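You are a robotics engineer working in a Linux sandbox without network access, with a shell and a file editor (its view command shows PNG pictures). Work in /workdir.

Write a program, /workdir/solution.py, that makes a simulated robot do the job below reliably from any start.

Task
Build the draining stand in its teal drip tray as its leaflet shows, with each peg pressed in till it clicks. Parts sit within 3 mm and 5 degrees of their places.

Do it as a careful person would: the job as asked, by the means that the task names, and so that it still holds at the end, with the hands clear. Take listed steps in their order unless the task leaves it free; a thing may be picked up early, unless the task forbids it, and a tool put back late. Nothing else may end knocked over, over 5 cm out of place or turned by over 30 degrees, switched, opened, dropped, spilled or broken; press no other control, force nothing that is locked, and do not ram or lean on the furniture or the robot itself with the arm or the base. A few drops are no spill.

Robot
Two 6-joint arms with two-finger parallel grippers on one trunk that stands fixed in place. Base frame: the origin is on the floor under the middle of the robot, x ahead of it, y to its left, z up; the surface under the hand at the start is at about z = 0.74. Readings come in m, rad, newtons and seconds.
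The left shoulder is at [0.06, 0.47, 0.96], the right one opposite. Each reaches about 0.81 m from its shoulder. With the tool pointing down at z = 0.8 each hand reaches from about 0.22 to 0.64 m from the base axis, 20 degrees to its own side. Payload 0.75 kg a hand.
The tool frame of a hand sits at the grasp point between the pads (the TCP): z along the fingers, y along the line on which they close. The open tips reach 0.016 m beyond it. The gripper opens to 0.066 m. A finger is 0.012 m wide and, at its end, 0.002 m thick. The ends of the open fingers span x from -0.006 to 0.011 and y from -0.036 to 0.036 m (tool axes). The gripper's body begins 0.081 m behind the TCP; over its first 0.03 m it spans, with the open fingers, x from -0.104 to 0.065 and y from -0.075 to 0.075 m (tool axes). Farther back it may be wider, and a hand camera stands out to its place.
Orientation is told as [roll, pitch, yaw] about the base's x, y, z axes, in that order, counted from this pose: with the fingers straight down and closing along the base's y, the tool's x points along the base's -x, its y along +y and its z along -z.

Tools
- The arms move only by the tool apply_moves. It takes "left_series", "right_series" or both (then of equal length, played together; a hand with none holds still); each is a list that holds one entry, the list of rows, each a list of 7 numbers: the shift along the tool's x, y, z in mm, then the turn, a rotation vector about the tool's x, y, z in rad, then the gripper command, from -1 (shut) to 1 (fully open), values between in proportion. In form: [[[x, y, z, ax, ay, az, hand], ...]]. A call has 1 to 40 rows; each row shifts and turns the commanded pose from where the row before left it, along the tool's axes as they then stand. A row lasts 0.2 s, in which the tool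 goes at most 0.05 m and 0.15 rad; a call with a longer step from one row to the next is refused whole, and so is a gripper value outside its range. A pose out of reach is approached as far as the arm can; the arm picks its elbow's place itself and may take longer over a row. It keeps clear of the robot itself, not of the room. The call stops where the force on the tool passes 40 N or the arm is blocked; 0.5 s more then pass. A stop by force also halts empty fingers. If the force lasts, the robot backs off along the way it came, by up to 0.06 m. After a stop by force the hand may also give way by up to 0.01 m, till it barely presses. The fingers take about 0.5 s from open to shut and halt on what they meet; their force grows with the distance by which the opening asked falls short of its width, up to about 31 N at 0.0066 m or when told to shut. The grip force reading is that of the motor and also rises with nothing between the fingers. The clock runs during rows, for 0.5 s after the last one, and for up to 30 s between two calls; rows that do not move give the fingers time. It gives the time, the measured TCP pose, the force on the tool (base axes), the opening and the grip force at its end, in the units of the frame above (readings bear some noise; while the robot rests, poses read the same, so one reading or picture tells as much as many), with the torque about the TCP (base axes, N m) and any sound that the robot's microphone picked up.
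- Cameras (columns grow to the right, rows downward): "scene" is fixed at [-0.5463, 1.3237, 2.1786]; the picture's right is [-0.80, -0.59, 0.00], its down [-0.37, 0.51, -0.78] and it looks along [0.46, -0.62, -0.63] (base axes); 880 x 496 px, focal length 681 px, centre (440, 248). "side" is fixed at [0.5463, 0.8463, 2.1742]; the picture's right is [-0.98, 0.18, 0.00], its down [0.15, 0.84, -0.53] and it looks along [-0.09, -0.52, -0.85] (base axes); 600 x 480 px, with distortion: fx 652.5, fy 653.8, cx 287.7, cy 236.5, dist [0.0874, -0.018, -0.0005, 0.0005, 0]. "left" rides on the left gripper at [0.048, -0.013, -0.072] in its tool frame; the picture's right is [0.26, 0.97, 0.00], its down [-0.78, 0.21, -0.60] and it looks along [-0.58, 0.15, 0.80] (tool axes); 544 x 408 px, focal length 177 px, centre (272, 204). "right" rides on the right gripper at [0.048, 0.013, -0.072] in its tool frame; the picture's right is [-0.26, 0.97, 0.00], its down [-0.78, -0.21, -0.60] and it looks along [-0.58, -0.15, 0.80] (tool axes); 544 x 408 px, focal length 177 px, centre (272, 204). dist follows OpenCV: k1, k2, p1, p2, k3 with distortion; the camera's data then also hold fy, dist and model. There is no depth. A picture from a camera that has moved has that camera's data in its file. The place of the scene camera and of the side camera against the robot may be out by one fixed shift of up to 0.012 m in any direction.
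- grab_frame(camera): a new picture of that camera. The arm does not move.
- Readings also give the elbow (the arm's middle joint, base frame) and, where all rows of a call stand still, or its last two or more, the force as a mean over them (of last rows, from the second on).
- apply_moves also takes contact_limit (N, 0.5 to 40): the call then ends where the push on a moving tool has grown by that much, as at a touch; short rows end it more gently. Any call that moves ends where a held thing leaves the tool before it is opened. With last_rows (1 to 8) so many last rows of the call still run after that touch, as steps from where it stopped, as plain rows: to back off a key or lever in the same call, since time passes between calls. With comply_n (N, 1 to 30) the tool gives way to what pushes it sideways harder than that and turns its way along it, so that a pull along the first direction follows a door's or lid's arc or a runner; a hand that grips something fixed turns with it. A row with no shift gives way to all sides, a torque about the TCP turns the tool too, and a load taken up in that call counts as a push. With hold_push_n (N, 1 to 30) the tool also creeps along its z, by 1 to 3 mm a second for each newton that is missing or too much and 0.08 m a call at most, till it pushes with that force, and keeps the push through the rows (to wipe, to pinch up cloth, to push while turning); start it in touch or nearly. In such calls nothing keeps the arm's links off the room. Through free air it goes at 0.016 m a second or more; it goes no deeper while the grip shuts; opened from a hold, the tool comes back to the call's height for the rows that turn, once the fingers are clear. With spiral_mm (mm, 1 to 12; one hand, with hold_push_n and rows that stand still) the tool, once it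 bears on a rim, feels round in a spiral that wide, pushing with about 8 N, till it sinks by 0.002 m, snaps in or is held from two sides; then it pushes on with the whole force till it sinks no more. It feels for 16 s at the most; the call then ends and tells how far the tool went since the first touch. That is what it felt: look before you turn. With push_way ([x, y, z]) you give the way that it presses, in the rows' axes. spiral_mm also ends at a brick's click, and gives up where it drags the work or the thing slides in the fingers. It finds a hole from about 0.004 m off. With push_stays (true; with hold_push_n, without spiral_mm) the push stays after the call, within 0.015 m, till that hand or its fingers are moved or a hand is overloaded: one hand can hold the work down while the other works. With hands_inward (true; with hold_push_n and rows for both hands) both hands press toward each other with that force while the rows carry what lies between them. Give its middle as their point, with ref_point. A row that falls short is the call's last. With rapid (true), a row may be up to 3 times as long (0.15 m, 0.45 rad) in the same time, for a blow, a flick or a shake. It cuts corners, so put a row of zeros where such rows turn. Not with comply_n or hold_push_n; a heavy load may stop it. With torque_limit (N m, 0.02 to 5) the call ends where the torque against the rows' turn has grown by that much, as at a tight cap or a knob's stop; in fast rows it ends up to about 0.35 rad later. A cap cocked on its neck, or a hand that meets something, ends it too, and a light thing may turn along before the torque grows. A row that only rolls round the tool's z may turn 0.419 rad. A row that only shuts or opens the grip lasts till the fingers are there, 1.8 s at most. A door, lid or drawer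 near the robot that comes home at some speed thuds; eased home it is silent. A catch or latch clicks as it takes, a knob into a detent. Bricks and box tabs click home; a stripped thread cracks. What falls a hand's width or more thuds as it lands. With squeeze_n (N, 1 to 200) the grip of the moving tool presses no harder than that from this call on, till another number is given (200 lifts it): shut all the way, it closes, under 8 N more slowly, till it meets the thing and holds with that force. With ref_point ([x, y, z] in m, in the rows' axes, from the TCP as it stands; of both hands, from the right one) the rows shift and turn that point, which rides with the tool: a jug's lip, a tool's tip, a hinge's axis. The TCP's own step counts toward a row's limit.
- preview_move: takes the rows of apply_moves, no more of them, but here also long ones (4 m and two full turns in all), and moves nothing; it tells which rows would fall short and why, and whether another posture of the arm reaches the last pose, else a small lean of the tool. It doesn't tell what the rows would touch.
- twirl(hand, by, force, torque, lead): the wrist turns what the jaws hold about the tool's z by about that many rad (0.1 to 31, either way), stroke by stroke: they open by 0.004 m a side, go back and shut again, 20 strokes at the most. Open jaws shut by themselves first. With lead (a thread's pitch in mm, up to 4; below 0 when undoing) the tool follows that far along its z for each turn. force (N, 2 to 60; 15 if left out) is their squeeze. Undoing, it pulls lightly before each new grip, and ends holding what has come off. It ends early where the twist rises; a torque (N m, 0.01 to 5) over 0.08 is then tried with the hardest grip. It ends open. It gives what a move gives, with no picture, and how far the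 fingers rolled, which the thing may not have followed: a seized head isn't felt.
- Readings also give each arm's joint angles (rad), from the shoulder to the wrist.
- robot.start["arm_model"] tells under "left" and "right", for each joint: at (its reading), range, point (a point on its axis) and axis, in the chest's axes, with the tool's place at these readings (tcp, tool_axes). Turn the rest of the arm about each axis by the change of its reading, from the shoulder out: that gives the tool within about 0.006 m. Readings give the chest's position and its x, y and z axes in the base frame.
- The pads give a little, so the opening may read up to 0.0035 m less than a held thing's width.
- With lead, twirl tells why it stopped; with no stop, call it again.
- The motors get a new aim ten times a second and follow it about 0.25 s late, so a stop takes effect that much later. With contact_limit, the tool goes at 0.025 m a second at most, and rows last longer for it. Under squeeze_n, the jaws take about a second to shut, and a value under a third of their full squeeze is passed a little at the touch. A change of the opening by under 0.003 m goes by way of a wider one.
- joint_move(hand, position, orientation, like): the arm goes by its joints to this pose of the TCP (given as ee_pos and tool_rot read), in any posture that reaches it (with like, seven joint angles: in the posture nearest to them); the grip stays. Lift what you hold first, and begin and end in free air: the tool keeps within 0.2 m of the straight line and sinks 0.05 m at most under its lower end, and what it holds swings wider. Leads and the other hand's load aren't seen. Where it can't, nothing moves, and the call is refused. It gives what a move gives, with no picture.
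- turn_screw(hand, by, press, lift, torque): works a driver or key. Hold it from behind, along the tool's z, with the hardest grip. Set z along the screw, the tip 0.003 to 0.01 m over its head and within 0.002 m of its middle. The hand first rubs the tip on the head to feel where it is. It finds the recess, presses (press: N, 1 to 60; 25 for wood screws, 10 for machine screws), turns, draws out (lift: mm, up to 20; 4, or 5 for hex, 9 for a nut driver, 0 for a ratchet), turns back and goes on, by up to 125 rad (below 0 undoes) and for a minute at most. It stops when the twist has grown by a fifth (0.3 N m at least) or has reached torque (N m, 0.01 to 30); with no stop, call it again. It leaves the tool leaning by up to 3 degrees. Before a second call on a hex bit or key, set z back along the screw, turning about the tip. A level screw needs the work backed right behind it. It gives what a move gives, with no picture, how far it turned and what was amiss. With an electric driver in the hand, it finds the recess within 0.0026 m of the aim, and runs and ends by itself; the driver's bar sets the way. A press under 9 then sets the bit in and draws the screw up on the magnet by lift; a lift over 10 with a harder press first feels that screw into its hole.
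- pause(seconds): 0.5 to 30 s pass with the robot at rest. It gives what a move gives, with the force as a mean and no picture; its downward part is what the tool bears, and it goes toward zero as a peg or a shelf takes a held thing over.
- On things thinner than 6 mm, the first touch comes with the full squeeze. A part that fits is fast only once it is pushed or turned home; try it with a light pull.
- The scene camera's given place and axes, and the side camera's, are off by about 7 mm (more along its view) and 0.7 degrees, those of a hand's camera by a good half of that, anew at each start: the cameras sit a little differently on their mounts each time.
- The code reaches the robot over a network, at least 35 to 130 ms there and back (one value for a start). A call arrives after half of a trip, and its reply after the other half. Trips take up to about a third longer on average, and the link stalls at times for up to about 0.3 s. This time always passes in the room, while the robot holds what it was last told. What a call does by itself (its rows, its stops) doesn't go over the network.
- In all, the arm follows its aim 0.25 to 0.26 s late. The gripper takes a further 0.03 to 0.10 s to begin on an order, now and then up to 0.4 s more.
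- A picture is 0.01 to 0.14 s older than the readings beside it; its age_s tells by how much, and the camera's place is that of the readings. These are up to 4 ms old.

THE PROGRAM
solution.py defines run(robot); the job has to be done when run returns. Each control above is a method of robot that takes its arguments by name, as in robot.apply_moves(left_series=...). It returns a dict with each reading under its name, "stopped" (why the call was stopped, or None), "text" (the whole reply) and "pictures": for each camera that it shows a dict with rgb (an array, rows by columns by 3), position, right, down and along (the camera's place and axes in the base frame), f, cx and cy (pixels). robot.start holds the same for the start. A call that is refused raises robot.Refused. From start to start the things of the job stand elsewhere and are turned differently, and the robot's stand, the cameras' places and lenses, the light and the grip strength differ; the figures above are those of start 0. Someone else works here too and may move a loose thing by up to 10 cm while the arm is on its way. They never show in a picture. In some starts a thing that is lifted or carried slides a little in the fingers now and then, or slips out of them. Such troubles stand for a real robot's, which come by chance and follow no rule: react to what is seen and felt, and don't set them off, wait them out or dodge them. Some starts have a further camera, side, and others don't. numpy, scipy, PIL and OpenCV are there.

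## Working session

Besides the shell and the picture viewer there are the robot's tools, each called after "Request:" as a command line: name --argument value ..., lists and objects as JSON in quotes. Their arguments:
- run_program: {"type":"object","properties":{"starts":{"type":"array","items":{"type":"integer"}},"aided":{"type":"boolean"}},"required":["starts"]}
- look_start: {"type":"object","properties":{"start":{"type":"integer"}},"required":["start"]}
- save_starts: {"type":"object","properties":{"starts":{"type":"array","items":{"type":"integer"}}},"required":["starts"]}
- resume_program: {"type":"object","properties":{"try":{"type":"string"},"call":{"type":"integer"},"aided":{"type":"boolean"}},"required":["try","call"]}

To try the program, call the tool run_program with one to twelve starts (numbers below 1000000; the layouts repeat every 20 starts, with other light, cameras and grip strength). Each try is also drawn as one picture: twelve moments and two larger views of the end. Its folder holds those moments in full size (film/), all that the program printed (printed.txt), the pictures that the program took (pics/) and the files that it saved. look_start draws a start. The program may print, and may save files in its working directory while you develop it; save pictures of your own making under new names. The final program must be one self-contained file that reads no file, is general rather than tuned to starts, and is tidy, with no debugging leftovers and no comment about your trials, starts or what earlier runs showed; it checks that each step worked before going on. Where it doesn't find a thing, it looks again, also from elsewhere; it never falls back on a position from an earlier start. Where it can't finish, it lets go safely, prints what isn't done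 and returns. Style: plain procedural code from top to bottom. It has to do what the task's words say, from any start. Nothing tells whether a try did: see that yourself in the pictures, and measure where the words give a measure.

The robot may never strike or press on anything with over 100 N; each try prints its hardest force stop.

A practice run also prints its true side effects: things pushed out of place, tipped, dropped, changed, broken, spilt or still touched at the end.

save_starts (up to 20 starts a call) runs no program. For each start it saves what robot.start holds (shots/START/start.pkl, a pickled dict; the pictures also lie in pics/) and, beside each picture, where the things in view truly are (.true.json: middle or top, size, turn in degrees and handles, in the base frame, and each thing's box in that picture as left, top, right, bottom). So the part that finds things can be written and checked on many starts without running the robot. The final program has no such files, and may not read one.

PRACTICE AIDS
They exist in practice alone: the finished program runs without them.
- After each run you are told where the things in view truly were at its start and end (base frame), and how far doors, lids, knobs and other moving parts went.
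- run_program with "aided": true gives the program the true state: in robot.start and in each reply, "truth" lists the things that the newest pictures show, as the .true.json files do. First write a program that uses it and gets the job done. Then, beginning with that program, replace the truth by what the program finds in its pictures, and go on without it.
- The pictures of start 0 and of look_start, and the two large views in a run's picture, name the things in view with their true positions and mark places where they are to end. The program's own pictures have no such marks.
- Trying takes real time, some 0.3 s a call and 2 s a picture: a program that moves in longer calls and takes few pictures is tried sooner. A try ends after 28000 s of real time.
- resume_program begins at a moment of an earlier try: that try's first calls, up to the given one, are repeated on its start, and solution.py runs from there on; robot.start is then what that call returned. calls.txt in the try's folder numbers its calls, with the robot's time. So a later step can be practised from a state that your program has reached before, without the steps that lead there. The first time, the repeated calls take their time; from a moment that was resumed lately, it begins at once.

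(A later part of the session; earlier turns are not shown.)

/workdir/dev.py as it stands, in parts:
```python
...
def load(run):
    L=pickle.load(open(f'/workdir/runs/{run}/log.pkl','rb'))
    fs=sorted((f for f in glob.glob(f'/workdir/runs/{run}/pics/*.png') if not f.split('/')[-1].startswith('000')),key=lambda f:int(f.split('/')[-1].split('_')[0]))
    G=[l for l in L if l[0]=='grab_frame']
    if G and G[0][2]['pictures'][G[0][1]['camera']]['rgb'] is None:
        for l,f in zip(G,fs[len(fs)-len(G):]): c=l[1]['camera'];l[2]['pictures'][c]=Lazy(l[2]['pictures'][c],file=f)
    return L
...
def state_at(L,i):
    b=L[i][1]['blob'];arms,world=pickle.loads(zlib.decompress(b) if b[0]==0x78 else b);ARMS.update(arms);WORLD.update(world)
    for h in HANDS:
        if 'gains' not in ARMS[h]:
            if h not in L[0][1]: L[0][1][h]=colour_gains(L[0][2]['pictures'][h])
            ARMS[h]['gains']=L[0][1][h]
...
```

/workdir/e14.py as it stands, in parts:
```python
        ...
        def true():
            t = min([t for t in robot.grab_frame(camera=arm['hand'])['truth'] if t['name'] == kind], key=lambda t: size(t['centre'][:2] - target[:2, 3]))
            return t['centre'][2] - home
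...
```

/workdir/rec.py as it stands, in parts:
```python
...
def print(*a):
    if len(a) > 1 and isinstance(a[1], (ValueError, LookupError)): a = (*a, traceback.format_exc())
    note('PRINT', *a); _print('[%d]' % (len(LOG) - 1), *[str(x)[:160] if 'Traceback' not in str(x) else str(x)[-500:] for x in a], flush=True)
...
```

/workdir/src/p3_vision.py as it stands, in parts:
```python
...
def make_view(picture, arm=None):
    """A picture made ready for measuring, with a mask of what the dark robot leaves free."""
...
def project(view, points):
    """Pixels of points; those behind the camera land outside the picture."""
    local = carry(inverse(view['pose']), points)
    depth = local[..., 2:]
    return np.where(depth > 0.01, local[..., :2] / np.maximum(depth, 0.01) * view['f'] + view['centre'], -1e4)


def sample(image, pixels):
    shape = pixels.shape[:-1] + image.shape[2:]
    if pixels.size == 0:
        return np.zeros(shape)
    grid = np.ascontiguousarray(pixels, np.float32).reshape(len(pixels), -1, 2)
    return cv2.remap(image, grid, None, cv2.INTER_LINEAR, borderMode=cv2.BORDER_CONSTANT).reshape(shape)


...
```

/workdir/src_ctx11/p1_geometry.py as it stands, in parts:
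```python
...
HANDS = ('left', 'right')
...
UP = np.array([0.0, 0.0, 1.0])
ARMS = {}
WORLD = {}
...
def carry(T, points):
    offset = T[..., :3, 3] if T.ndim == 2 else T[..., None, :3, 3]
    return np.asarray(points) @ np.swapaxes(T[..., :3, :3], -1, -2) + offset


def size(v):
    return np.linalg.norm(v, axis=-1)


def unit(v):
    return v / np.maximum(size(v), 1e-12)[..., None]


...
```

Request:
run_program --starts '[160,161,162,163,164,165,166,167,168,169,170,171]'

```text
start 160: the program ran to its end; ended at 1732 s after 740 calls; force stops 0; side effects: none; picture: runs/046_start160/film.png
truly, at the start (base frame, m): drip tray middle [0.436, -0.051, 0.747], turned -86.0 degrees; cross bearer middle [0.56, 0.228, 0.762], turned -18.0 degrees; cross bearer middle [0.534, 0.152, 0.762], turned 177.0 degrees; plate rail middle [0.46, 0.355, 0.761], turned 0.0 degrees; plate rail middle [0.516, 0.453, 0.753], turned 7.0 degrees; cup rail middle [0.46, 0.305, 0.761], turned 0.0 degrees; short peg middle [0.358, -0.33, 0.793], turned -97.0 degrees; short peg middle [0.352, -0.375, 0.793], turned -97.0 degrees; short peg middle [0.405, -0.335, 0.793], turned -97.0 degrees; short peg middle [0.4, -0.381, 0.793], turned -97.0 degrees; short peg middle [0.453, -0.341, 0.793], turned -97.0 degrees; short peg middle [0.448, -0.386, 0.793], turned -97.0 degrees; short peg middle [0.501, -0.346, 0.793], turned -97.0 degrees; short peg middle [0.495, -0.392, 0.793], turned -97.0 degrees; long peg middle [0.548, -0.352, 0.818], turned -97.0 degrees; long peg middle [0.543, -0.398, 0.818], turned -97.0 degrees
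truly, at the end (base frame, m): drip tray middle [0.436, -0.052, 0.747], turned -86.0 degrees; cross bearer middle [0.427, 0.052, 0.759], turned 4.0 degrees; cross bearer middle [0.443, -0.158, 0.759], turned 4.0 degrees; plate rail middle [0.373, -0.058, 0.77], turned -86.0 degrees; plate rail middle [0.435, -0.053, 0.77], turned 94.0 degrees; cup rail middle [0.497, -0.048, 0.77], turned -86.0 degrees; short peg middle [0.44, -0.119, 0.815], turned -26.0 degrees; short peg middle [0.437, -0.075, 0.815], turned -27.0 degrees; short peg middle [0.433, -0.031, 0.815], turned -47.0 degrees; short peg middle [0.43, 0.012, 0.815], turned -18.0 degrees; short peg middle [0.368, 0.008, 0.815], turned 15.0 degrees; short peg middle [0.371, -0.037, 0.815], turned 15.0 degrees; short peg middle [0.374, -0.08, 0.815], turned 16.0 degrees; short peg middle [0.377, -0.125, 0.815], turned 16.0 degrees; long peg middle [0.494, 0.002, 0.84], turned -8.0 degrees; long peg middle [0.501, -0.098, 0.839], turned -21.0 degrees
[180] Setback: the plate rail is not where it was
[739] The stand is built, and every peg has clicked.
[741] sim 1732 cpu 180 wall 2901 calls 742 pictures 215

start 161: the program ran to its end; ended at 1705 s after 703 calls; force stops 0; side effects: none; picture: runs/046_start161/film.png
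truly, at the start (base frame, m): drip tray middle [0.399, 0.0, 0.747], turned 93.0 degrees; cross bearer middle [0.435, 0.246, 0.762], turned 4.0 degrees; cross bearer middle [0.554, -0.019, 0.754], turned 86.0 degrees; plate rail middle [0.463, 0.456, 0.75], turned 14.0 degrees; plate rail middle [0.431, 0.295, 0.761], turned 4.0 degrees; cup rail middle [0.427, 0.345, 0.761], turned 4.0 degrees; short peg middle [0.318, -0.262, 0.793], turned -106.0 degrees; short peg middle [0.305, -0.306, 0.793], turned -106.0 degrees; short peg middle [0.364, -0.275, 0.793], turned -106.0 degrees; short peg middle [0.351, -0.319, 0.793], turned -106.0 degrees; short peg middle [0.41, -0.289, 0.793], turned -106.0 degrees; short peg middle [0.398, -0.333, 0.793], turned -106.0 degrees; short peg middle [0.456, -0.302, 0.793], turned -106.0 degrees; short peg middle [0.444, -0.346, 0.793], turned -106.0 degrees; long peg middle [0.503, -0.315, 0.818], turned -106.0 degrees; long peg middle [0.49, -0.36, 0.818], turned -106.0 degrees
truly, at the end (base frame, m): drip tray middle [0.398, 0.001, 0.747], turned 93.0 degrees; cross bearer middle [0.393, 0.105, 0.759], turned 3.0 degrees; cross bearer middle [0.403, -0.105, 0.759], turned 3.0 degrees; plate rail middle [0.398, 0.0, 0.77], turned -87.0 degrees; plate rail middle [0.336, -0.003, 0.77], turned 93.0 degrees; cup rail middle [0.46, 0.003, 0.77], turned 93.0 degrees; short peg middle [0.395, 0.066, 0.815], turned -10.0 degrees; short peg middle [0.397, 0.022, 0.815], turned 13.0 degrees; short peg middle [0.399, -0.022, 0.815], turned -8.0 degrees; short peg middle [0.401, -0.066, 0.815], turned -31.0 degrees; short peg middle [0.338, -0.069, 0.815], turned -31.0 degrees; short peg middle [0.336, -0.025, 0.815], turned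 -62.0 degrees; short peg middle [0.335, 0.019, 0.814], turned 25.0 degrees; short peg middle [0.333, 0.062, 0.814], turned 28.0 degrees; long peg middle [0.462, -0.047, 0.839], turned -24.0 degrees; long peg middle [0.457, 0.053, 0.84], turned -7.0 degrees
[233] Setback: the plate rail is not where it was
[702] The stand is built, and every peg has clicked.
[704] sim 1705 cpu 177 wall 2981 calls 705 pictures 207

start 162: the program ran to its end; ended at 1437 s after 623 calls; force stops 0; side effects: none; picture: runs/046_start162/film.png
truly, at the start (base frame, m): drip tray middle [0.475, -0.016, 0.747], turned -84.0 degrees; cross bearer middle [0.314, 0.073, 0.754], turned -96.0 degrees; cross bearer middle [0.455, 0.214, 0.762], turned -3.0 degrees; plate rail middle [0.505, 0.442, 0.759], turned -169.0 degrees; plate rail middle [0.46, 0.314, 0.761], turned -3.0 degrees; cup rail middle [0.462, 0.363, 0.761], turned -3.0 degrees; short peg middle [0.35, -0.279, 0.793], turned -82.0 degrees; short peg middle [0.357, -0.324, 0.793], turned -82.0 degrees; short peg middle [0.398, -0.272, 0.793], turned -82.0 degrees; short peg middle [0.405, -0.317, 0.793], turned -82.0 degrees; short peg middle [0.445, -0.265, 0.793], turned -82.0 degrees; short peg middle [0.452, -0.31, 0.793], turned -82.0 degrees; short peg middle [0.493, -0.258, 0.793], turned -82.0 degrees; short peg middle [0.5, -0.303, 0.793], turned -82.0 degrees; long peg middle [0.54, -0.251, 0.818], turned -82.0 degrees; long peg middle [0.547, -0.296, 0.818], turned -82.0 degrees
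truly, at the end (base frame, m): drip tray middle [0.476, -0.016, 0.747], turned -84.0 degrees; cross bearer middle [0.486, -0.121, 0.759], turned -174.0 degrees; cross bearer middle [0.465, 0.088, 0.759], turned 6.0 degrees; plate rail middle [0.475, -0.017, 0.77], turned -84.0 degrees; plate rail middle [0.413, -0.022, 0.77], turned 96.0 degrees; cup rail middle [0.537, -0.01, 0.77], turned 96.0 degrees; short peg middle [0.469, 0.049, 0.814], turned 36.0 degrees; short peg middle [0.473, 0.005, 0.815], turned 30.0 degrees; short peg middle [0.477, -0.038, 0.815], turned 32.0 degrees; short peg middle [0.481, -0.082, 0.815], turned 16.0 degrees; short peg middle [0.42, -0.088, 0.814], turned -29.0 degrees; short peg middle [0.415, -0.044, 0.814], turned -30.0 degrees; short peg middle [0.411, -0.001, 0.815], turned -48.0 degrees; short peg middle [0.406, 0.043, 0.814], turned 31.0 degrees; long peg middle [0.542, -0.06, 0.84], turned -47.0 degrees; long peg middle [0.532, 0.039, 0.84], turned -17.0 degrees
[622] The stand is built, and every peg has clicked.
[624] sim 1437 cpu 156 wall 2416 calls 625 pictures 188

start 163: the program ran to its end; ended at 1696 s after 693 calls; force stops 0; side effects: none; picture: runs/046_start163/film.png
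truly, at the start (base frame, m): drip tray middle [0.459, -0.1, 0.747], turned -23.0 degrees; cross bearer middle [0.433, 0.188, 0.762], turned 3.0 degrees; cross bearer middle [0.436, 0.138, 0.762], turned 3.0 degrees; plate rail middle [0.491, 0.423, 0.753], turned -166.0 degrees; plate rail middle [0.43, 0.238, 0.761], turned 3.0 degrees; cup rail middle [0.427, 0.288, 0.761], turned 3.0 degrees; short peg middle [0.36, -0.366, 0.793], turned -88.0 degrees; short peg middle [0.362, -0.412, 0.793], turned -88.0 degrees; short peg middle [0.408, -0.364, 0.793], turned -88.0 degrees; short peg middle [0.41, -0.41, 0.793], turned -88.0 degrees; short peg middle [0.456, -0.362, 0.793], turned -88.0 degrees; short peg middle [0.458, -0.408, 0.793], turned -88.0 degrees; short peg middle [0.504, -0.36, 0.793], turned -88.0 degrees; short peg middle [0.506, -0.406, 0.793], turned -88.0 degrees; long peg middle [0.552, -0.358, 0.818], turned -88.0 degrees; long peg middle [0.554, -0.404, 0.818], turned -88.0 degrees
truly, at the end (base frame, m): drip tray middle [0.459, -0.1, 0.747], turned -23.0 degrees; cross bearer middle [0.555, -0.142, 0.759], turned -113.0 degrees; cross bearer middle [0.363, -0.059, 0.759], turned -113.0 degrees; plate rail middle [0.459, -0.101, 0.77], turned -23.0 degrees; plate rail middle [0.434, -0.158, 0.77], turned 157.0 degrees; cup rail middle [0.484, -0.044, 0.77], turned 157.0 degrees; short peg middle [0.399, -0.074, 0.815], turned 71.0 degrees; short peg middle [0.439, -0.092, 0.814], turned 85.0 degrees; short peg middle [0.48, -0.109, 0.814], turned 70.0 degrees; short peg middle [0.52, -0.126, 0.815], turned 69.0 degrees; short peg middle [0.494, -0.184, 0.815], turned 31.0 degrees; short peg middle [0.454, -0.166, 0.815], turned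 4.0 degrees; short peg middle [0.414, -0.149, 0.814], turned -100.0 degrees; short peg middle [0.372, -0.13, 0.815], turned 124.0 degrees; long peg middle [0.53, -0.064, 0.84], turned 15.0 degrees; long peg middle [0.438, -0.024, 0.84], turned -82.0 degrees
[692] The stand is built, and every peg has clicked.
[694] sim 1696 cpu 157 wall 2927 calls 695 pictures 201

start 164: the program ran to its end; ended at 1631 s after 682 calls; force stops 0; side effects: none; picture: runs/046_start164/film.png
truly, at the start (base frame, m): drip tray middle [0.499, -0.094, 0.747], turned -86.0 degrees; cross bearer middle [0.46, 0.155, 0.762], turned 0.0 degrees; cross bearer middle [0.308, -0.07, 0.754], turned -76.0 degrees; plate rail middle [0.439, 0.4, 0.757], turned 46.0 degrees; plate rail middle [0.46, 0.205, 0.761], turned 0.0 degrees; cup rail middle [0.46, 0.255, 0.761], turned 0.0 degrees; short peg middle [0.358, -0.329, 0.793], turned -98.0 degrees; short peg middle [0.352, -0.375, 0.793], turned -98.0 degrees; short peg middle [0.406, -0.335, 0.793], turned -98.0 degrees; short peg middle [0.399, -0.381, 0.793], turned -98.0 degrees; short peg middle [0.453, -0.342, 0.793], turned -98.0 degrees; short peg middle [0.447, -0.387, 0.793], turned -98.0 degrees; short peg middle [0.501, -0.348, 0.793], turned -98.0 degrees; short peg middle [0.495, -0.394, 0.793], turned -98.0 degrees; long peg middle [0.548, -0.355, 0.818], turned -98.0 degrees; long peg middle [0.542, -0.4, 0.818], turned -98.0 degrees
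truly, at the end (base frame, m): drip tray middle [0.497, -0.094, 0.747], turned -86.0 degrees; cross bearer middle [0.489, 0.01, 0.759], turned 4.0 degrees; cross bearer middle [0.503, -0.199, 0.759], turned -176.0 degrees; plate rail middle [0.435, -0.098, 0.77], turned 94.0 degrees; plate rail middle [0.496, -0.095, 0.77], turned -86.0 degrees; cup rail middle [0.558, -0.09, 0.77], turned -86.0 degrees; short peg middle [0.492, -0.029, 0.814], turned 11.0 degrees; short peg middle [0.495, -0.073, 0.815], turned 13.0 degrees; short peg middle [0.498, -0.117, 0.815], turned 13.0 degrees; short peg middle [0.5, -0.161, 0.815], turned 13.0 degrees; short peg middle [0.439, -0.164, 0.815], turned -47.0 degrees; short peg middle [0.435, -0.12, 0.815], turned -47.0 degrees; short peg middle [0.433, -0.077, 0.814], turned -48.0 degrees; short peg middle [0.43, -0.033, 0.814], turned -33.0 degrees; long peg middle [0.555, -0.04, 0.84], turned -22.0 degrees; long peg middle [0.561, -0.14, 0.839], turned -21.0 degrees
[681] The stand is built, and every peg has clicked.
[683] sim 1631 cpu 160 wall 2741 calls 684 pictures 201

start 165: the program ran to its end; ended at 1445 s after 618 calls; force stops 0; side effects: none; picture: runs/046_start165/film.png
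truly, at the start (base frame, m): drip tray middle [0.437, -0.074, 0.747], turned -70.0 degrees; cross bearer middle [0.46, 0.205, 0.762], turned 0.0 degrees; cross bearer middle [0.46, 0.155, 0.762], turned 0.0 degrees; plate rail middle [0.429, 0.442, 0.753], turned 7.0 degrees; plate rail middle [0.46, 0.255, 0.761], turned 0.0 degrees; cup rail middle [0.561, 0.317, 0.761], turned -176.0 degrees; short peg middle [0.362, -0.336, 0.793], turned -93.0 degrees; short peg middle [0.36, -0.382, 0.793], turned -93.0 degrees; short peg middle [0.41, -0.338, 0.793], turned -93.0 degrees; short peg middle [0.408, -0.384, 0.793], turned -93.0 degrees; short peg middle [0.458, -0.34, 0.793], turned -93.0 degrees; short peg middle [0.456, -0.386, 0.793], turned -93.0 degrees; short peg middle [0.506, -0.342, 0.793], turned -93.0 degrees; short peg middle [0.504, -0.388, 0.793], turned -93.0 degrees; long peg middle [0.554, -0.345, 0.818], turned -93.0 degrees; long peg middle [0.552, -0.39, 0.818], turned -93.0 degrees
truly, at the end (base frame, m): drip tray middle [0.436, -0.072, 0.747], turned -71.0 degrees; cross bearer middle [0.401, 0.027, 0.759], turned 19.0 degrees; cross bearer middle [0.471, -0.172, 0.759], turned -161.0 degrees; plate rail middle [0.436, -0.073, 0.77], turned 109.0 degrees; plate rail middle [0.377, -0.093, 0.77], turned 109.0 degrees; cup rail middle [0.494, -0.052, 0.77], turned 109.0 degrees; short peg middle [0.458, -0.135, 0.815], turned -15.0 degrees; short peg middle [0.443, -0.094, 0.815], turned -28.0 degrees; short peg middle [0.429, -0.052, 0.815], turned -29.0 degrees; short peg middle [0.414, -0.011, 0.815], turned -10.0 degrees; short peg middle [0.398, -0.156, 0.815], turned -49.0 degrees; short peg middle [0.384, -0.114, 0.814],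 turned -61.0 degrees; short peg middle [0.369, -0.073, 0.815], turned -30.0 degrees; short peg middle [0.355, -0.031, 0.814], turned -29.0 degrees; long peg middle [0.511, -0.1, 0.839], turned -1.0 degrees; long peg middle [0.478, -0.005, 0.839], turned -2.0 degrees
[617] The stand is built, and every peg has clicked.
[619] sim 1445 cpu 161 wall 2463 calls 620 pictures 185

start 166: the program ran to its end; ended at 1460 s after 621 calls; force stops 0; side effects: none; picture: runs/046_start166/film.png
truly, at the start (base frame, m): drip tray middle [0.461, -0.086, 0.747], turned -88.0 degrees; cross bearer middle [0.431, 0.191, 0.762], turned -1.0 degrees; cross bearer middle [0.29, 0.043, 0.758], turned 84.0 degrees; plate rail middle [0.433, 0.341, 0.761], turned -1.0 degrees; plate rail middle [0.5, 0.264, 0.761], turned -164.0 degrees; cup rail middle [0.455, 0.456, 0.753], turned 5.0 degrees; short peg middle [0.363, -0.329, 0.793], turned -90.0 degrees; short peg middle [0.363, -0.375, 0.793], turned -90.0 degrees; short peg middle [0.411, -0.329, 0.793], turned -90.0 degrees; short peg middle [0.411, -0.375, 0.793], turned -90.0 degrees; short peg middle [0.459, -0.33, 0.793], turned -90.0 degrees; short peg middle [0.459, -0.376, 0.793], turned -90.0 degrees; short peg middle [0.507, -0.33, 0.793], turned -90.0 degrees; short peg middle [0.507, -0.376, 0.793], turned -90.0 degrees; long peg middle [0.555, -0.33, 0.818], turned -90.0 degrees; long peg middle [0.555, -0.376, 0.818], turned -90.0 degrees
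truly, at the end (base frame, m): drip tray middle [0.461, -0.086, 0.747], turned -88.0 degrees; cross bearer middle [0.456, 0.018, 0.759], turned -178.0 degrees; cross bearer middle [0.464, -0.191, 0.759], turned 2.0 degrees; plate rail middle [0.398, -0.089, 0.77], turned 92.0 degrees; plate rail middle [0.461, -0.086, 0.77], turned 92.0 degrees; cup rail middle [0.522, -0.084, 0.77], turned 92.0 degrees; short peg middle [0.463, -0.152, 0.815], turned -31.0 degrees; short peg middle [0.461, -0.108, 0.814], turned -27.0 degrees; short peg middle [0.46, -0.064, 0.814], turned -46.0 degrees; short peg middle [0.458, -0.02, 0.814], turned -10.0 degrees; short peg middle [0.4, -0.155, 0.815], turned -61.0 degrees; short peg middle [0.398, -0.111, 0.815], turned -46.0 degrees; short peg middle [0.397, -0.067, 0.815], turned -44.0 degrees; short peg middle [0.394, -0.023, 0.815], turned -45.0 degrees; long peg middle [0.524, -0.134, 0.84], turned -44.0 degrees; long peg middle [0.521, -0.034, 0.839], turned -5.0 degrees
[620] The stand is built, and every peg has clicked.
[622] sim 1460 cpu 154 wall 2486 calls 623 pictures 185

start 167: the program ran to its end; ended at 1671 s after 703 calls; force stops 0; side effects: none; picture: runs/046_start167/film.png
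truly, at the start (base frame, m): drip tray middle [0.46, -0.077, 0.747], turned 75.0 degrees; cross bearer middle [0.443, 0.211, 0.762], turned -6.0 degrees; cross bearer middle [0.392, 0.159, 0.762], turned 7.0 degrees; plate rail middle [0.409, 0.462, 0.753], turned 8.0 degrees; plate rail middle [0.449, 0.26, 0.761], turned -6.0 degrees; cup rail middle [0.454, 0.31, 0.761], turned -6.0 degrees; short peg middle [0.363, -0.319, 0.793], turned -96.0 degrees; short peg middle [0.358, -0.365, 0.793], turned -96.0 degrees; short peg middle [0.411, -0.324, 0.793], turned -96.0 degrees; short peg middle [0.406, -0.37, 0.793], turned -96.0 degrees; short peg middle [0.459, -0.329, 0.793], turned -96.0 degrees; short peg middle [0.454, -0.375, 0.793], turned -96.0 degrees; short peg middle [0.506, -0.334, 0.793], turned -96.0 degrees; short peg middle [0.501, -0.38, 0.793], turned -96.0 degrees; long peg middle [0.554, -0.339, 0.818], turned -96.0 degrees; long peg middle [0.549, -0.385, 0.818], turned -96.0 degrees
truly, at the end (base frame, m): drip tray middle [0.459, -0.076, 0.747], turned 75.0 degrees; cross bearer middle [0.431, -0.177, 0.759], turned 165.0 degrees; cross bearer middle [0.486, 0.025, 0.759], turned -15.0 degrees; plate rail middle [0.398, -0.06, 0.77], turned 75.0 degrees; plate rail middle [0.458, -0.076, 0.77], turned -105.0 degrees; cup rail middle [0.518, -0.092, 0.77], turned 75.0 degrees; short peg middle [0.475, -0.012, 0.814], turned 18.0 degrees; short peg middle [0.464, -0.055, 0.814], turned 0.0 degrees; short peg middle [0.452, -0.097, 0.814], turned -4.0 degrees; short peg middle [0.441, -0.14, 0.815], turned -4.0 degrees; short peg middle [0.381, -0.124, 0.814], turned -35.0 degrees; short peg middle [0.392, -0.081, 0.815], turned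 -64.0 degrees; short peg middle [0.403, -0.039, 0.815], turned -125.0 degrees; short peg middle [0.416, 0.004, 0.814], turned -110.0 degrees; long peg middle [0.505, -0.14, 0.84], turned -42.0 degrees; long peg middle [0.531, -0.044, 0.84], turned -120.0 degrees
[702] The stand is built, and every peg has clicked.
[704] sim 1671 cpu 162 wall 2943 calls 705 pictures 209

start 168: the program ran to its end; ended at 1783 s after 754 calls; force stops 0; side effects: none; picture: runs/046_start168/film.png
truly, at the start (base frame, m): drip tray middle [0.438, -0.063, 0.747], turned -174.0 degrees; cross bearer middle [0.533, 0.196, 0.762], turned -175.0 degrees; cross bearer middle [0.481, 0.126, 0.762], turned -1.0 degrees; plate rail middle [0.486, 0.326, 0.761], turned -1.0 degrees; plate rail middle [0.471, 0.469, 0.753], turned -151.0 degrees; cup rail middle [0.493, 0.266, 0.761], turned -176.0 degrees; short peg middle [0.358, -0.353, 0.793], turned -83.0 degrees; short peg middle [0.364, -0.399, 0.793], turned -83.0 degrees; short peg middle [0.406, -0.347, 0.793], turned -83.0 degrees; short peg middle [0.412, -0.393, 0.793], turned -83.0 degrees; short peg middle [0.454, -0.341, 0.793], turned -83.0 degrees; short peg middle [0.459, -0.387, 0.793], turned -83.0 degrees; short peg middle [0.501, -0.335, 0.793], turned -83.0 degrees; short peg middle [0.507, -0.381, 0.793], turned -83.0 degrees; long peg middle [0.549, -0.329, 0.818], turned -83.0 degrees; long peg middle [0.555, -0.375, 0.818], turned -83.0 degrees
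truly, at the end (base frame, m): drip tray middle [0.439, -0.063, 0.747], turned -174.0 degrees; cross bearer middle [0.544, -0.053, 0.759], turned 96.0 degrees; cross bearer middle [0.335, -0.074, 0.759], turned -84.0 degrees; plate rail middle [0.439, -0.064, 0.77], turned -174.0 degrees; plate rail middle [0.445, -0.125, 0.77], turned -174.0 degrees; cup rail middle [0.433, -0.001, 0.77], turned -174.0 degrees; short peg middle [0.505, -0.057, 0.814], turned 56.0 degrees; short peg middle [0.461, -0.062, 0.815], turned 53.0 degrees; short peg middle [0.417, -0.066, 0.815], turned 32.0 degrees; short peg middle [0.373, -0.071, 0.815], turned 32.0 degrees; short peg middle [0.51, -0.119, 0.815], turned 32.0 degrees; short peg middle [0.467, -0.123, 0.815], turned 31.0 degrees; short peg middle [0.423, -0.128, 0.815], turned 33.0 degrees; short peg middle [0.378, -0.133, 0.815], turned -84.0 degrees; long peg middle [0.483, 0.004, 0.84], turned -5.0 degrees; long peg middle [0.383, -0.007, 0.84], turned -66.0 degrees
[753] The stand is built, and every peg has clicked.
[755] sim 1783 cpu 163 wall 3095 calls 756 pictures 218

start 169: the program ran to its end; ended at 1784 s after 733 calls; force stops 0; side effects: none; picture: runs/046_start169/film.png
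truly, at the start (base frame, m): drip tray middle [0.464, -0.05, 0.747], turned 171.0 degrees; cross bearer middle [0.49, 0.186, 0.762], turned 167.0 degrees; cross bearer middle [0.441, 0.108, 0.75], turned 4.0 degrees; plate rail middle [0.542, 0.435, 0.753], turned 160.0 degrees; plate rail middle [0.534, 0.256, 0.761], turned -6.0 degrees; cup rail middle [0.46, 0.305, 0.761], turned 0.0 degrees; short peg middle [0.362, -0.356, 0.793], turned -86.0 degrees; short peg middle [0.365, -0.402, 0.793], turned -86.0 degrees; short peg middle [0.41, -0.353, 0.793], turned -86.0 degrees; short peg middle [0.413, -0.398, 0.793], turned -86.0 degrees; short peg middle [0.458, -0.349, 0.793], turned -86.0 degrees; short peg middle [0.461, -0.395, 0.793], turned -86.0 degrees; short peg middle [0.506, -0.346, 0.793], turned -86.0 degrees; short peg middle [0.509, -0.392, 0.793], turned -86.0 degrees; long peg middle [0.554, -0.343, 0.818], turned -86.0 degrees; long peg middle [0.556, -0.389, 0.818], turned -86.0 degrees
truly, at the end (base frame, m): drip tray middle [0.464, -0.051, 0.747], turned 172.0 degrees; cross bearer middle [0.359, -0.037, 0.759], turned 82.0 degrees; cross bearer middle [0.567, -0.068, 0.759], turned -98.0 degrees; plate rail middle [0.454, -0.114, 0.77], turned -8.0 degrees; plate rail middle [0.463, -0.052, 0.77], turned 172.0 degrees; cup rail middle [0.472, 0.009, 0.77], turned 172.0 degrees; short peg middle [0.528, -0.062, 0.814], turned 40.0 degrees; short peg middle [0.485, -0.056, 0.814], turned 55.0 degrees; short peg middle [0.441, -0.049, 0.815], turned 18.0 degrees; short peg middle [0.397, -0.043, 0.815], turned 40.0 degrees; short peg middle [0.389, -0.105, 0.815], turned 62.0 degrees; short peg middle [0.432, -0.111, 0.814], turned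 76.0 degrees; short peg middle [0.476, -0.117, 0.814], turned 67.0 degrees; short peg middle [0.519, -0.124, 0.815], turned 66.0 degrees; long peg middle [0.521, 0.002, 0.84], turned 18.0 degrees; long peg middle [0.422, 0.016, 0.84], turned -82.0 degrees
[732] The stand is built, and every peg has clicked.
[734] sim 1784 cpu 159 wall 2989 calls 735 pictures 212

start 170: the program ran to its end; ended at 1631 s after 696 calls; force stops 0; side effects: none; picture: runs/046_start170/film.png
truly, at the start (base frame, m): drip tray middle [0.465, -0.086, 0.747], turned -87.0 degrees; cross bearer middle [0.483, 0.186, 0.762], turned 7.0 degrees; cross bearer middle [0.449, 0.102, 0.75], turned 175.0 degrees; plate rail middle [0.522, 0.451, 0.753], turned 176.0 degrees; plate rail middle [0.452, 0.241, 0.761], turned -2.0 degrees; cup rail middle [0.453, 0.291, 0.761], turned -2.0 degrees; short peg middle [0.356, -0.34, 0.793], turned -85.0 degrees; short peg middle [0.36, -0.386, 0.793], turned -85.0 degrees; short peg middle [0.404, -0.335, 0.793], turned -85.0 degrees; short peg middle [0.408, -0.381, 0.793], turned -85.0 degrees; short peg middle [0.452, -0.331, 0.793], turned -85.0 degrees; short peg middle [0.456, -0.377, 0.793], turned -85.0 degrees; short peg middle [0.499, -0.326, 0.793], turned -85.0 degrees; short peg middle [0.504, -0.372, 0.793], turned -85.0 degrees; long peg middle [0.547, -0.322, 0.818], turned -85.0 degrees; long peg middle [0.552, -0.367, 0.818], turned -85.0 degrees
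truly, at the end (base frame, m): drip tray middle [0.464, -0.083, 0.747], turned -87.0 degrees; cross bearer middle [0.458, 0.022, 0.759], turned 3.0 degrees; cross bearer middle [0.469, -0.188, 0.759], turned 3.0 degrees; plate rail middle [0.463, -0.083, 0.77], turned -87.0 degrees; plate rail middle [0.401, -0.086, 0.77], turned 93.0 degrees; cup rail middle [0.525, -0.08, 0.77], turned 93.0 degrees; short peg middle [0.46, -0.017, 0.814], turned 23.0 degrees; short peg middle [0.462, -0.061, 0.814], turned 38.0 degrees; short peg middle [0.464, -0.105, 0.815], turned 13.0 degrees; short peg middle [0.466, -0.149, 0.816], turned 12.0 degrees; short peg middle [0.404, -0.152, 0.815], turned -33.0 degrees; short peg middle [0.402, -0.108, 0.815], turned -49.0 degrees; short peg middle [0.399, -0.064, 0.815], turned -48.0 degrees; short peg middle [0.396, -0.02, 0.815], turned 177.0 degrees; long peg middle [0.528, -0.13, 0.839], turned -22.0 degrees; long peg middle [0.523, -0.03, 0.84], turned -97.0 degrees
[695] The stand is built, and every peg has clicked.
[697] sim 1631 cpu 159 wall 2772 calls 698 pictures 207

start 171: the program ran to its end; ended at 1555 s after 687 calls; force stops 0; side effects: none; picture: runs/046_start171/film.png
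truly, at the start (base frame, m): drip tray middle [0.334, 0.005, 0.747], turned -91.0 degrees; cross bearer middle [0.404, 0.257, 0.762], turned 0.0 degrees; cross bearer middle [0.404, 0.207, 0.762], turned 0.0 degrees; plate rail middle [0.45, 0.386, 0.761], turned -5.0 degrees; plate rail middle [0.565, 0.492, 0.753], turned 3.0 degrees; cup rail middle [0.567, 0.052, 0.753], turned 91.0 degrees; short peg middle [0.307, -0.295, 0.793], turned -70.0 degrees; short peg middle [0.322, -0.338, 0.793], turned -70.0 degrees; short peg middle [0.352, -0.279, 0.793], turned -70.0 degrees; short peg middle [0.367, -0.322, 0.793], turned -70.0 degrees; short peg middle [0.397, -0.262, 0.793], turned -70.0 degrees; short peg middle [0.412, -0.306, 0.793], turned -70.0 degrees; short peg middle [0.442, -0.246, 0.793], turned -70.0 degrees; short peg middle [0.458, -0.289, 0.793], turned -70.0 degrees; long peg middle [0.487, -0.229, 0.818], turned -70.0 degrees; long peg middle [0.503, -0.273, 0.818], turned -70.0 degrees
truly, at the end (base frame, m): drip tray middle [0.332, 0.005, 0.747], turned -90.0 degrees; cross bearer middle [0.331, 0.109, 0.759], turned 0.0 degrees; cross bearer middle [0.331, -0.101, 0.759], turned 0.0 degrees; plate rail middle [0.269, 0.004, 0.77], turned -90.0 degrees; plate rail middle [0.331, 0.004, 0.77], turned -90.0 degrees; cup rail middle [0.394, 0.005, 0.77], turned 90.0 degrees; short peg middle [0.332, 0.07, 0.815], turned 34.0 degrees; short peg middle [0.331, 0.026, 0.814], turned 34.0 degrees; short peg middle [0.331, -0.018, 0.815], turned 13.0 degrees; short peg middle [0.331, -0.062, 0.814], turned -2.0 degrees; short peg middle [0.269, 0.07, 0.814], turned 11.0 degrees; short peg middle [0.269, 0.026, 0.815], turned 11.0 degrees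; short peg middle [0.269, -0.018, 0.814], turned 11.0 degrees; short peg middle [0.269, -0.063, 0.815], turned 33.0 degrees; long peg middle [0.394, -0.045, 0.84], turned -21.0 degrees; long peg middle [0.394, 0.055, 0.839], turned 10.0 degrees
[686] The stand is built, and every peg has clicked.
[688] sim 1555 cpu 164 wall 2754 calls 689 pictures 198
```

```bash
cd /workdir; ls runs/046_start170; grep -h -E "PEG|PRESSED|FINAL" runs/046_start170/notes.txt | cut -c1-120; for d in runs/046_*; do echo $d snaps $(grep -c "heard: snap" $d/notes.txt) maxfinal $(grep FINAL $d/notes.txt | awk '{print $4}' | sort -n | tail -1) pressed $(grep -c PRESSED $d/notes.txt) pegtries $(grep -c " PEG " $d/notes.txt); done
```

```text
calls.txt
film
film.png
log.pkl
notes.txt
pics
printed.txt
solution.py
[370] PEG 8 slot 6 level 8.68 click True
[395] PEG 9 slot 5 level 11.97 click False
[409] PEG 9 slot 5 level 7.98 click True
[443] PEG 0 slot 10 level 0.27 click False
[461] PEG 0 slot 7 level 8.46 click True
[491] PEG 1 slot 8 level 8.58 click True
[521] PEG 2 slot 9 level 6.12 click True
[550] PEG 3 slot 10 level 9.35 click True
[582] PEG 4 slot 14 level 5.78 click True
[614] PEG 5 slot 13 level 6.19 click True
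[646] PEG 6 slot 12 level 5.26 click True
[676] PEG 7 slot 11 level 3.63 click True
[695] FINAL 5 1.11
[695] FINAL 6 1.63
[695] FINAL 14 2.29
[695] FINAL 7 0.72
[695] FINAL 9 0.49
[695] FINAL 11 3.45
[695] FINAL 12 1.54
[695] FINAL 13 1.54
[695] FINAL 10 1.68
[695] FINAL 8 0.73
[695] FINAL 0 1.93
[695] FINAL 1 1.29
[695] FINAL 4 0.6
[695] FINAL 3 1.0
[695] FINAL 2 1.04
runs/046_start160 snaps 10 maxfinal 3.88 pressed 0 pegtries 12
runs/046_start161 snaps 10 maxfinal 1.5 pressed 0 pegtries 12
runs/046_start162 snaps 10 maxfinal 2.29 pressed 0 pegtries 11
runs/046_start163 snaps 10 maxfinal 4.39 pressed 0 pegtries 13
runs/046_start164 snaps 10 maxfinal 2.04 pressed 0 pegtries 12
runs/046_start165 snaps 10 maxfinal 2.71 pressed 0 pegtries 10
runs/046_start166 snaps 10 maxfinal 2.24 pressed 0 pegtries 10
runs/046_start167 snaps 10 maxfinal 2.79 pressed 0 pegtries 14
runs/046_start168 snaps 10 maxfinal 3.8 pressed 0 pegtries 15
runs/046_start169 snaps 10 maxfinal 1.47 pressed 0 pegtries 13
runs/046_start170 snaps 10 maxfinal 3.45 pressed 0 pegtries 12
runs/046_start171 snaps 10 maxfinal 3.18 pressed 0 pegtries 12
```

View /workdir/runs/046_start170/film.png

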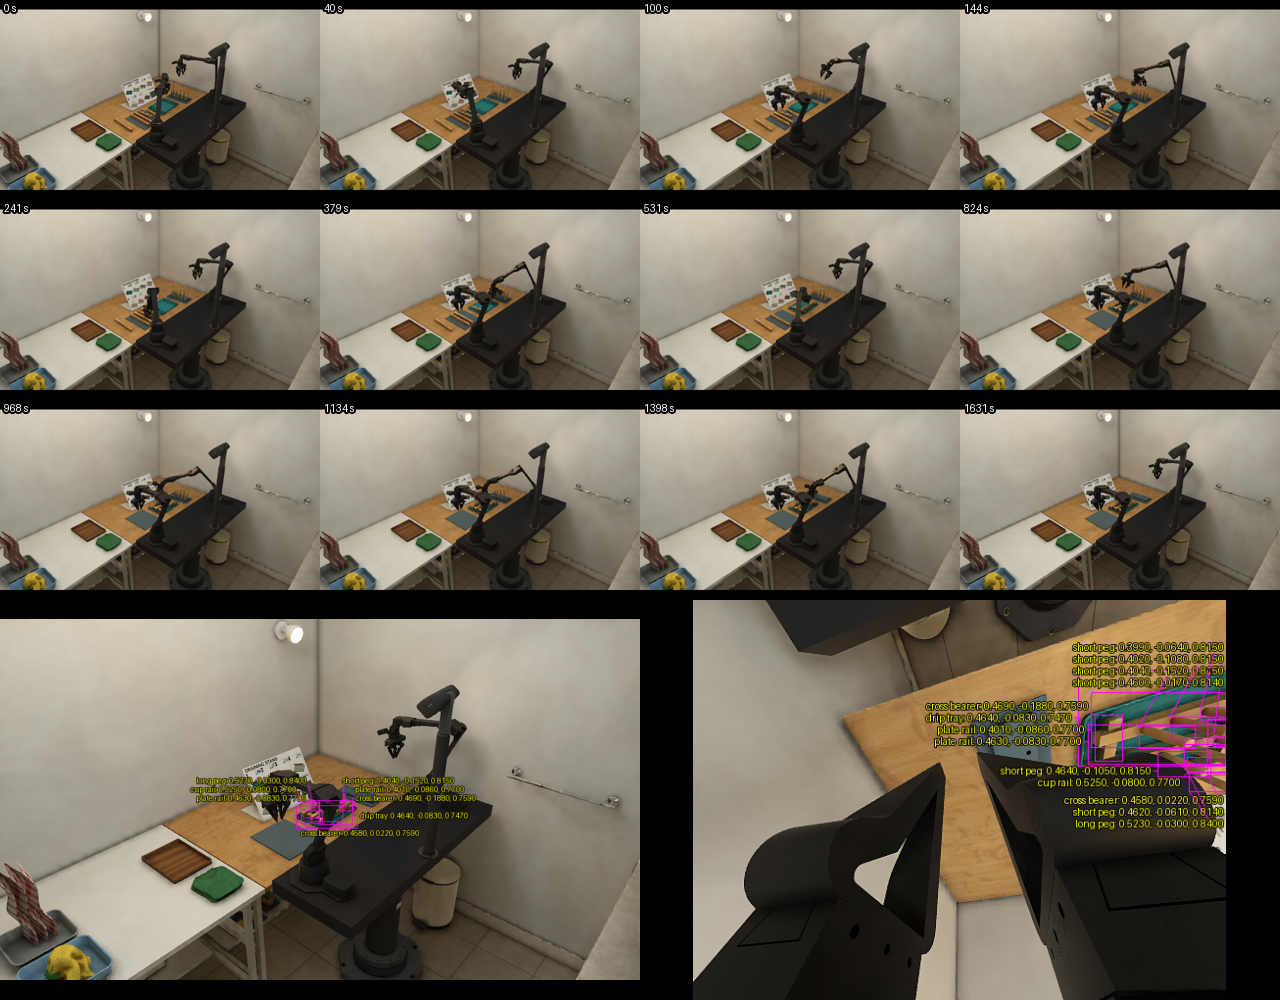

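```bash
cd /workdir && ls runs/046_start170/film runs/046_start161/film; ls shots/1/pics start0/pics; python3 - <<'E'
import json
d=json.load(open('/workdir/shots/1/pics/000_scene.true.json'))
print(d.keys())
for t in d['things'][:4]: print(t)
for k in d:
    if k!='things': print(k,d[k])
E
python3 - <<'E'
import cv2,numpy as np
ims=[cv2.imread(f'/workdir/runs/046_start{s}/film.png')[600:1000] for s in (161,170,168,169)]
cv2.imwrite('/workdir/v/a.png',np.vstack([np.hstack([cv2.resize(i[150:290,240:400],None,fx=3,fy=3,interpolation=cv2.INTER_CUBIC)[:400],i[:,690:1230]]) for i in ims]))
E
```

```text
runs/046_start161/film:
00_0s.png
01_36s.png
02_99s.png
03_159s.png
04_255s.png
05_403s.png
06_560s.png
07_886s.png
08_1044s.png
09_1220s.png
10_1514s.png
11_1705s.png

runs/046_start170/film:
00_0s.png
01_40s.png
02_100s.png
03_144s.png
04_241s.png
05_379s.png
06_531s.png
07_824s.png
08_968s.png
09_1134s.png
10_1398s.png
11_1631s.png
shots/1/pics:
000_left.json
000_left.png
000_left.true.json
000_right.json
000_right.png
000_right.true.json
000_scene.json
000_scene.png
000_scene.true.json
000_side.json
000_side.png
000_side.true.json

start0/pics:
000_left.json
000_left.png
000_right.json
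000_right.png
000_scene.json
000_scene.png
000_side.json
000_side.png
dict_keys(['time_s', 'things'])
{'name': 'drip tray', 'centre': [0.399, -0.001, 0.747], 'size': [0.29, 0.21, 0.014], 'yaw': 93.0, 'tilt': 0, 'foot_top_z': [0.74, 0.754], 'box': [391, 258, 489, 305]}
{'name': 'cross bearer', 'centre': [0.435, 0.245, 0.762], 'size': [0.18, 0.02, 0.028], 'yaw': 4.0, 'tilt': 0, 'foot_top_z': [0.748, 0.776], 'box': [359, 284, 389, 305]}
{'name': 'cross bearer', 'centre': [0.554, -0.019, 0.754], 'size': [0.18, 0.02, 0.028], 'yaw': 86.0, 'tilt': 0, 'foot_top_z': [0.74, 0.768], 'box': [393, 253, 435, 275]}
{'name': 'plate rail', 'centre': [0.463, 0.456, 0.75], 'size': [0.266, 0.02, 0.026], 'yaw': 14.0, 'tilt': 90, 'foot_top_z': [0.74, 0.76], 'box': [288, 304, 360, 335]}
time_s 0.0
```

View /workdir/v/a.png

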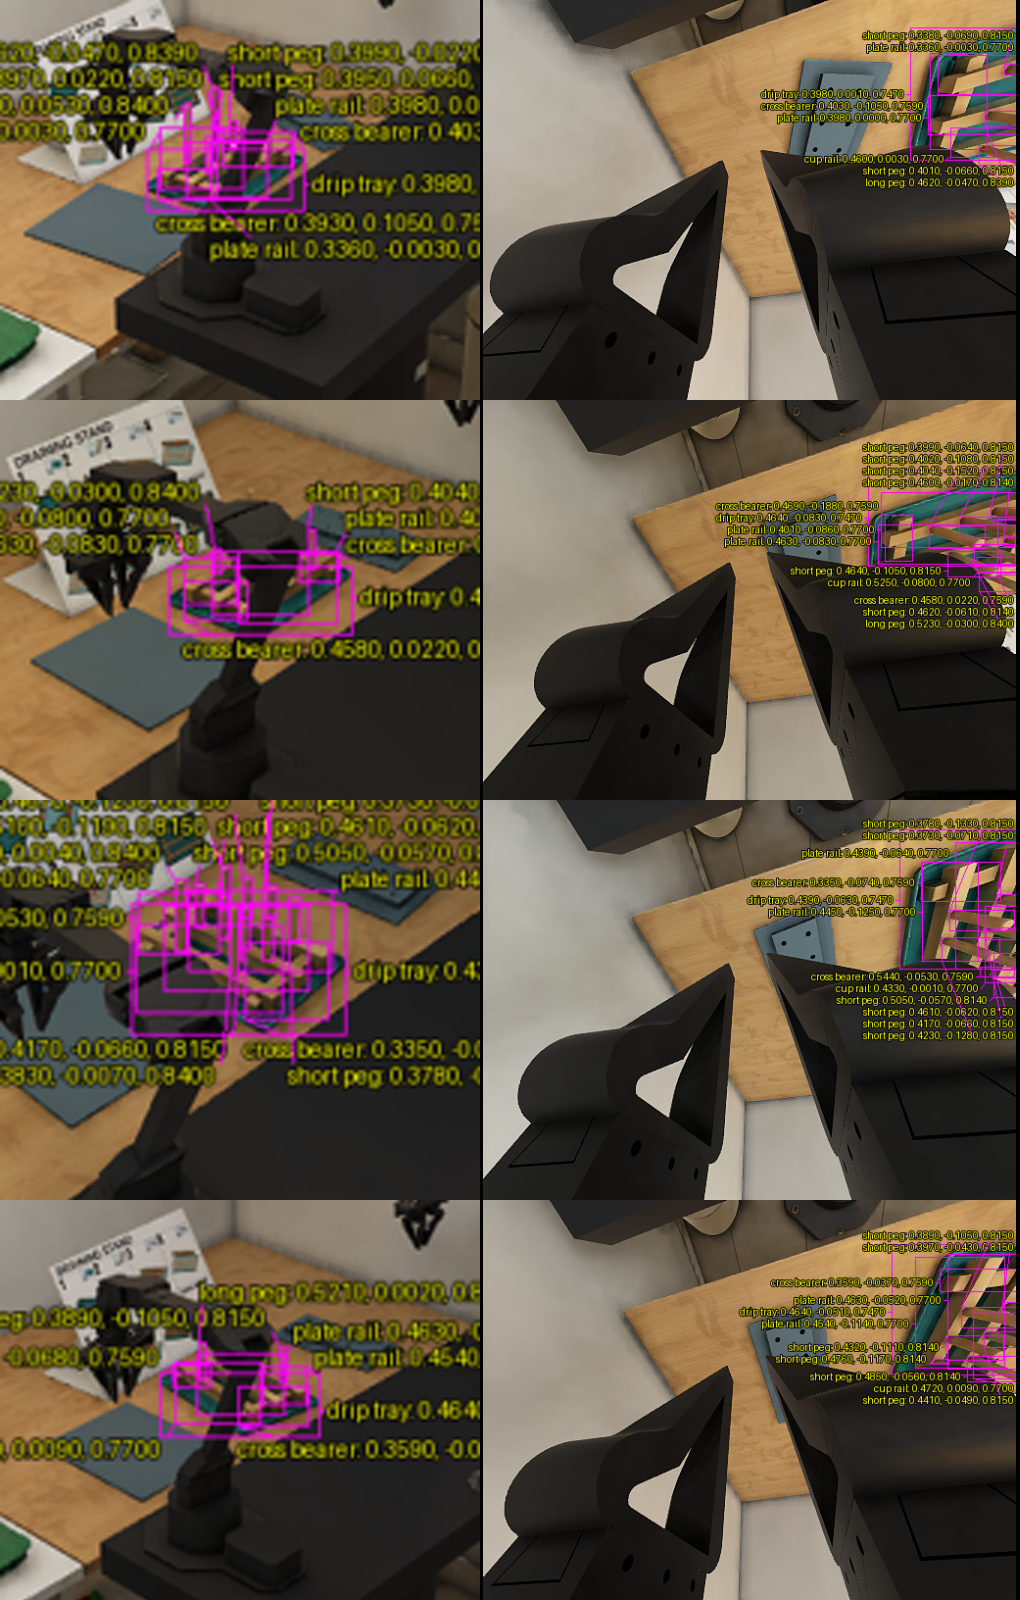

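```bash
cd /workdir && cat > t68.py <<'E'
from dev import *
import dev
dev.note=lambda *a:None
L=load('046_start162');state_at(L,100)
leaf=[t for t in WORLD['things'] if t['kind']=='leaflet'][0];tray=dict(WORLD['tray'])
errs={h:ARMS[h]['errors'] for h in HANDS}
V=[]
for i,l in enumerate(L):
    if l[0]=='grab_frame' and l[1]['camera'] in HANDS and (i<90 or i%3==0):
        state_at(L,i)
        for h in HANDS: ARMS[h]['errors']=errs[h]
        v=make_view(l[2]['pictures'][l[1]['camera']],ARMS[l[1]['camera']]);v['i']=i;v['image']=v['image'].astype(np.float32);V.append({k:v[k] for k in ('image','free','pose','f','centre','i')})
def mosaic(P,n,V,pw=6):
    tot=0;W=0
    for v in V:
        px=project(v,P);r=v['pose'][:3,3]-P
        w=(sample(v['free'],px)>8)*(np.maximum(unit(r)@n,0)*0.2/size(r))**pw
        tot=tot+sample(v['image'],px)*w[...,None];W=W+w
    return np.clip(tot/(W[...,None]+1e-9)*200,0,255).astype(np.uint8)[...,::-1]
y,z=np.meshgrid(np.arange(0.22,-0.22,-0.0004),np.arange(0.31,0,-0.0004))
a=mosaic(carry(leaf['pose'],np.dstack([0*y,y,z])),-leaf['pose'][:3,0],V,10)
x,y=np.meshgrid(np.arange(-0.22,0.22,0.0004),np.arange(0.12,-0.12,-0.0004))
b=mosaic(carry(tray['pose'],np.dstack([x,y,0*x+0.005])),UP,[v for v in V if v['i']<90])
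w=min(a.shape[1],b.shape[1]);cv2.imwrite('v/a.png',np.vstack([a[:,:w],b[:,:w]]))
E
python3 t68.py; ls v | grep -i -E "leaf|lf"
```

```text
(no output)
```

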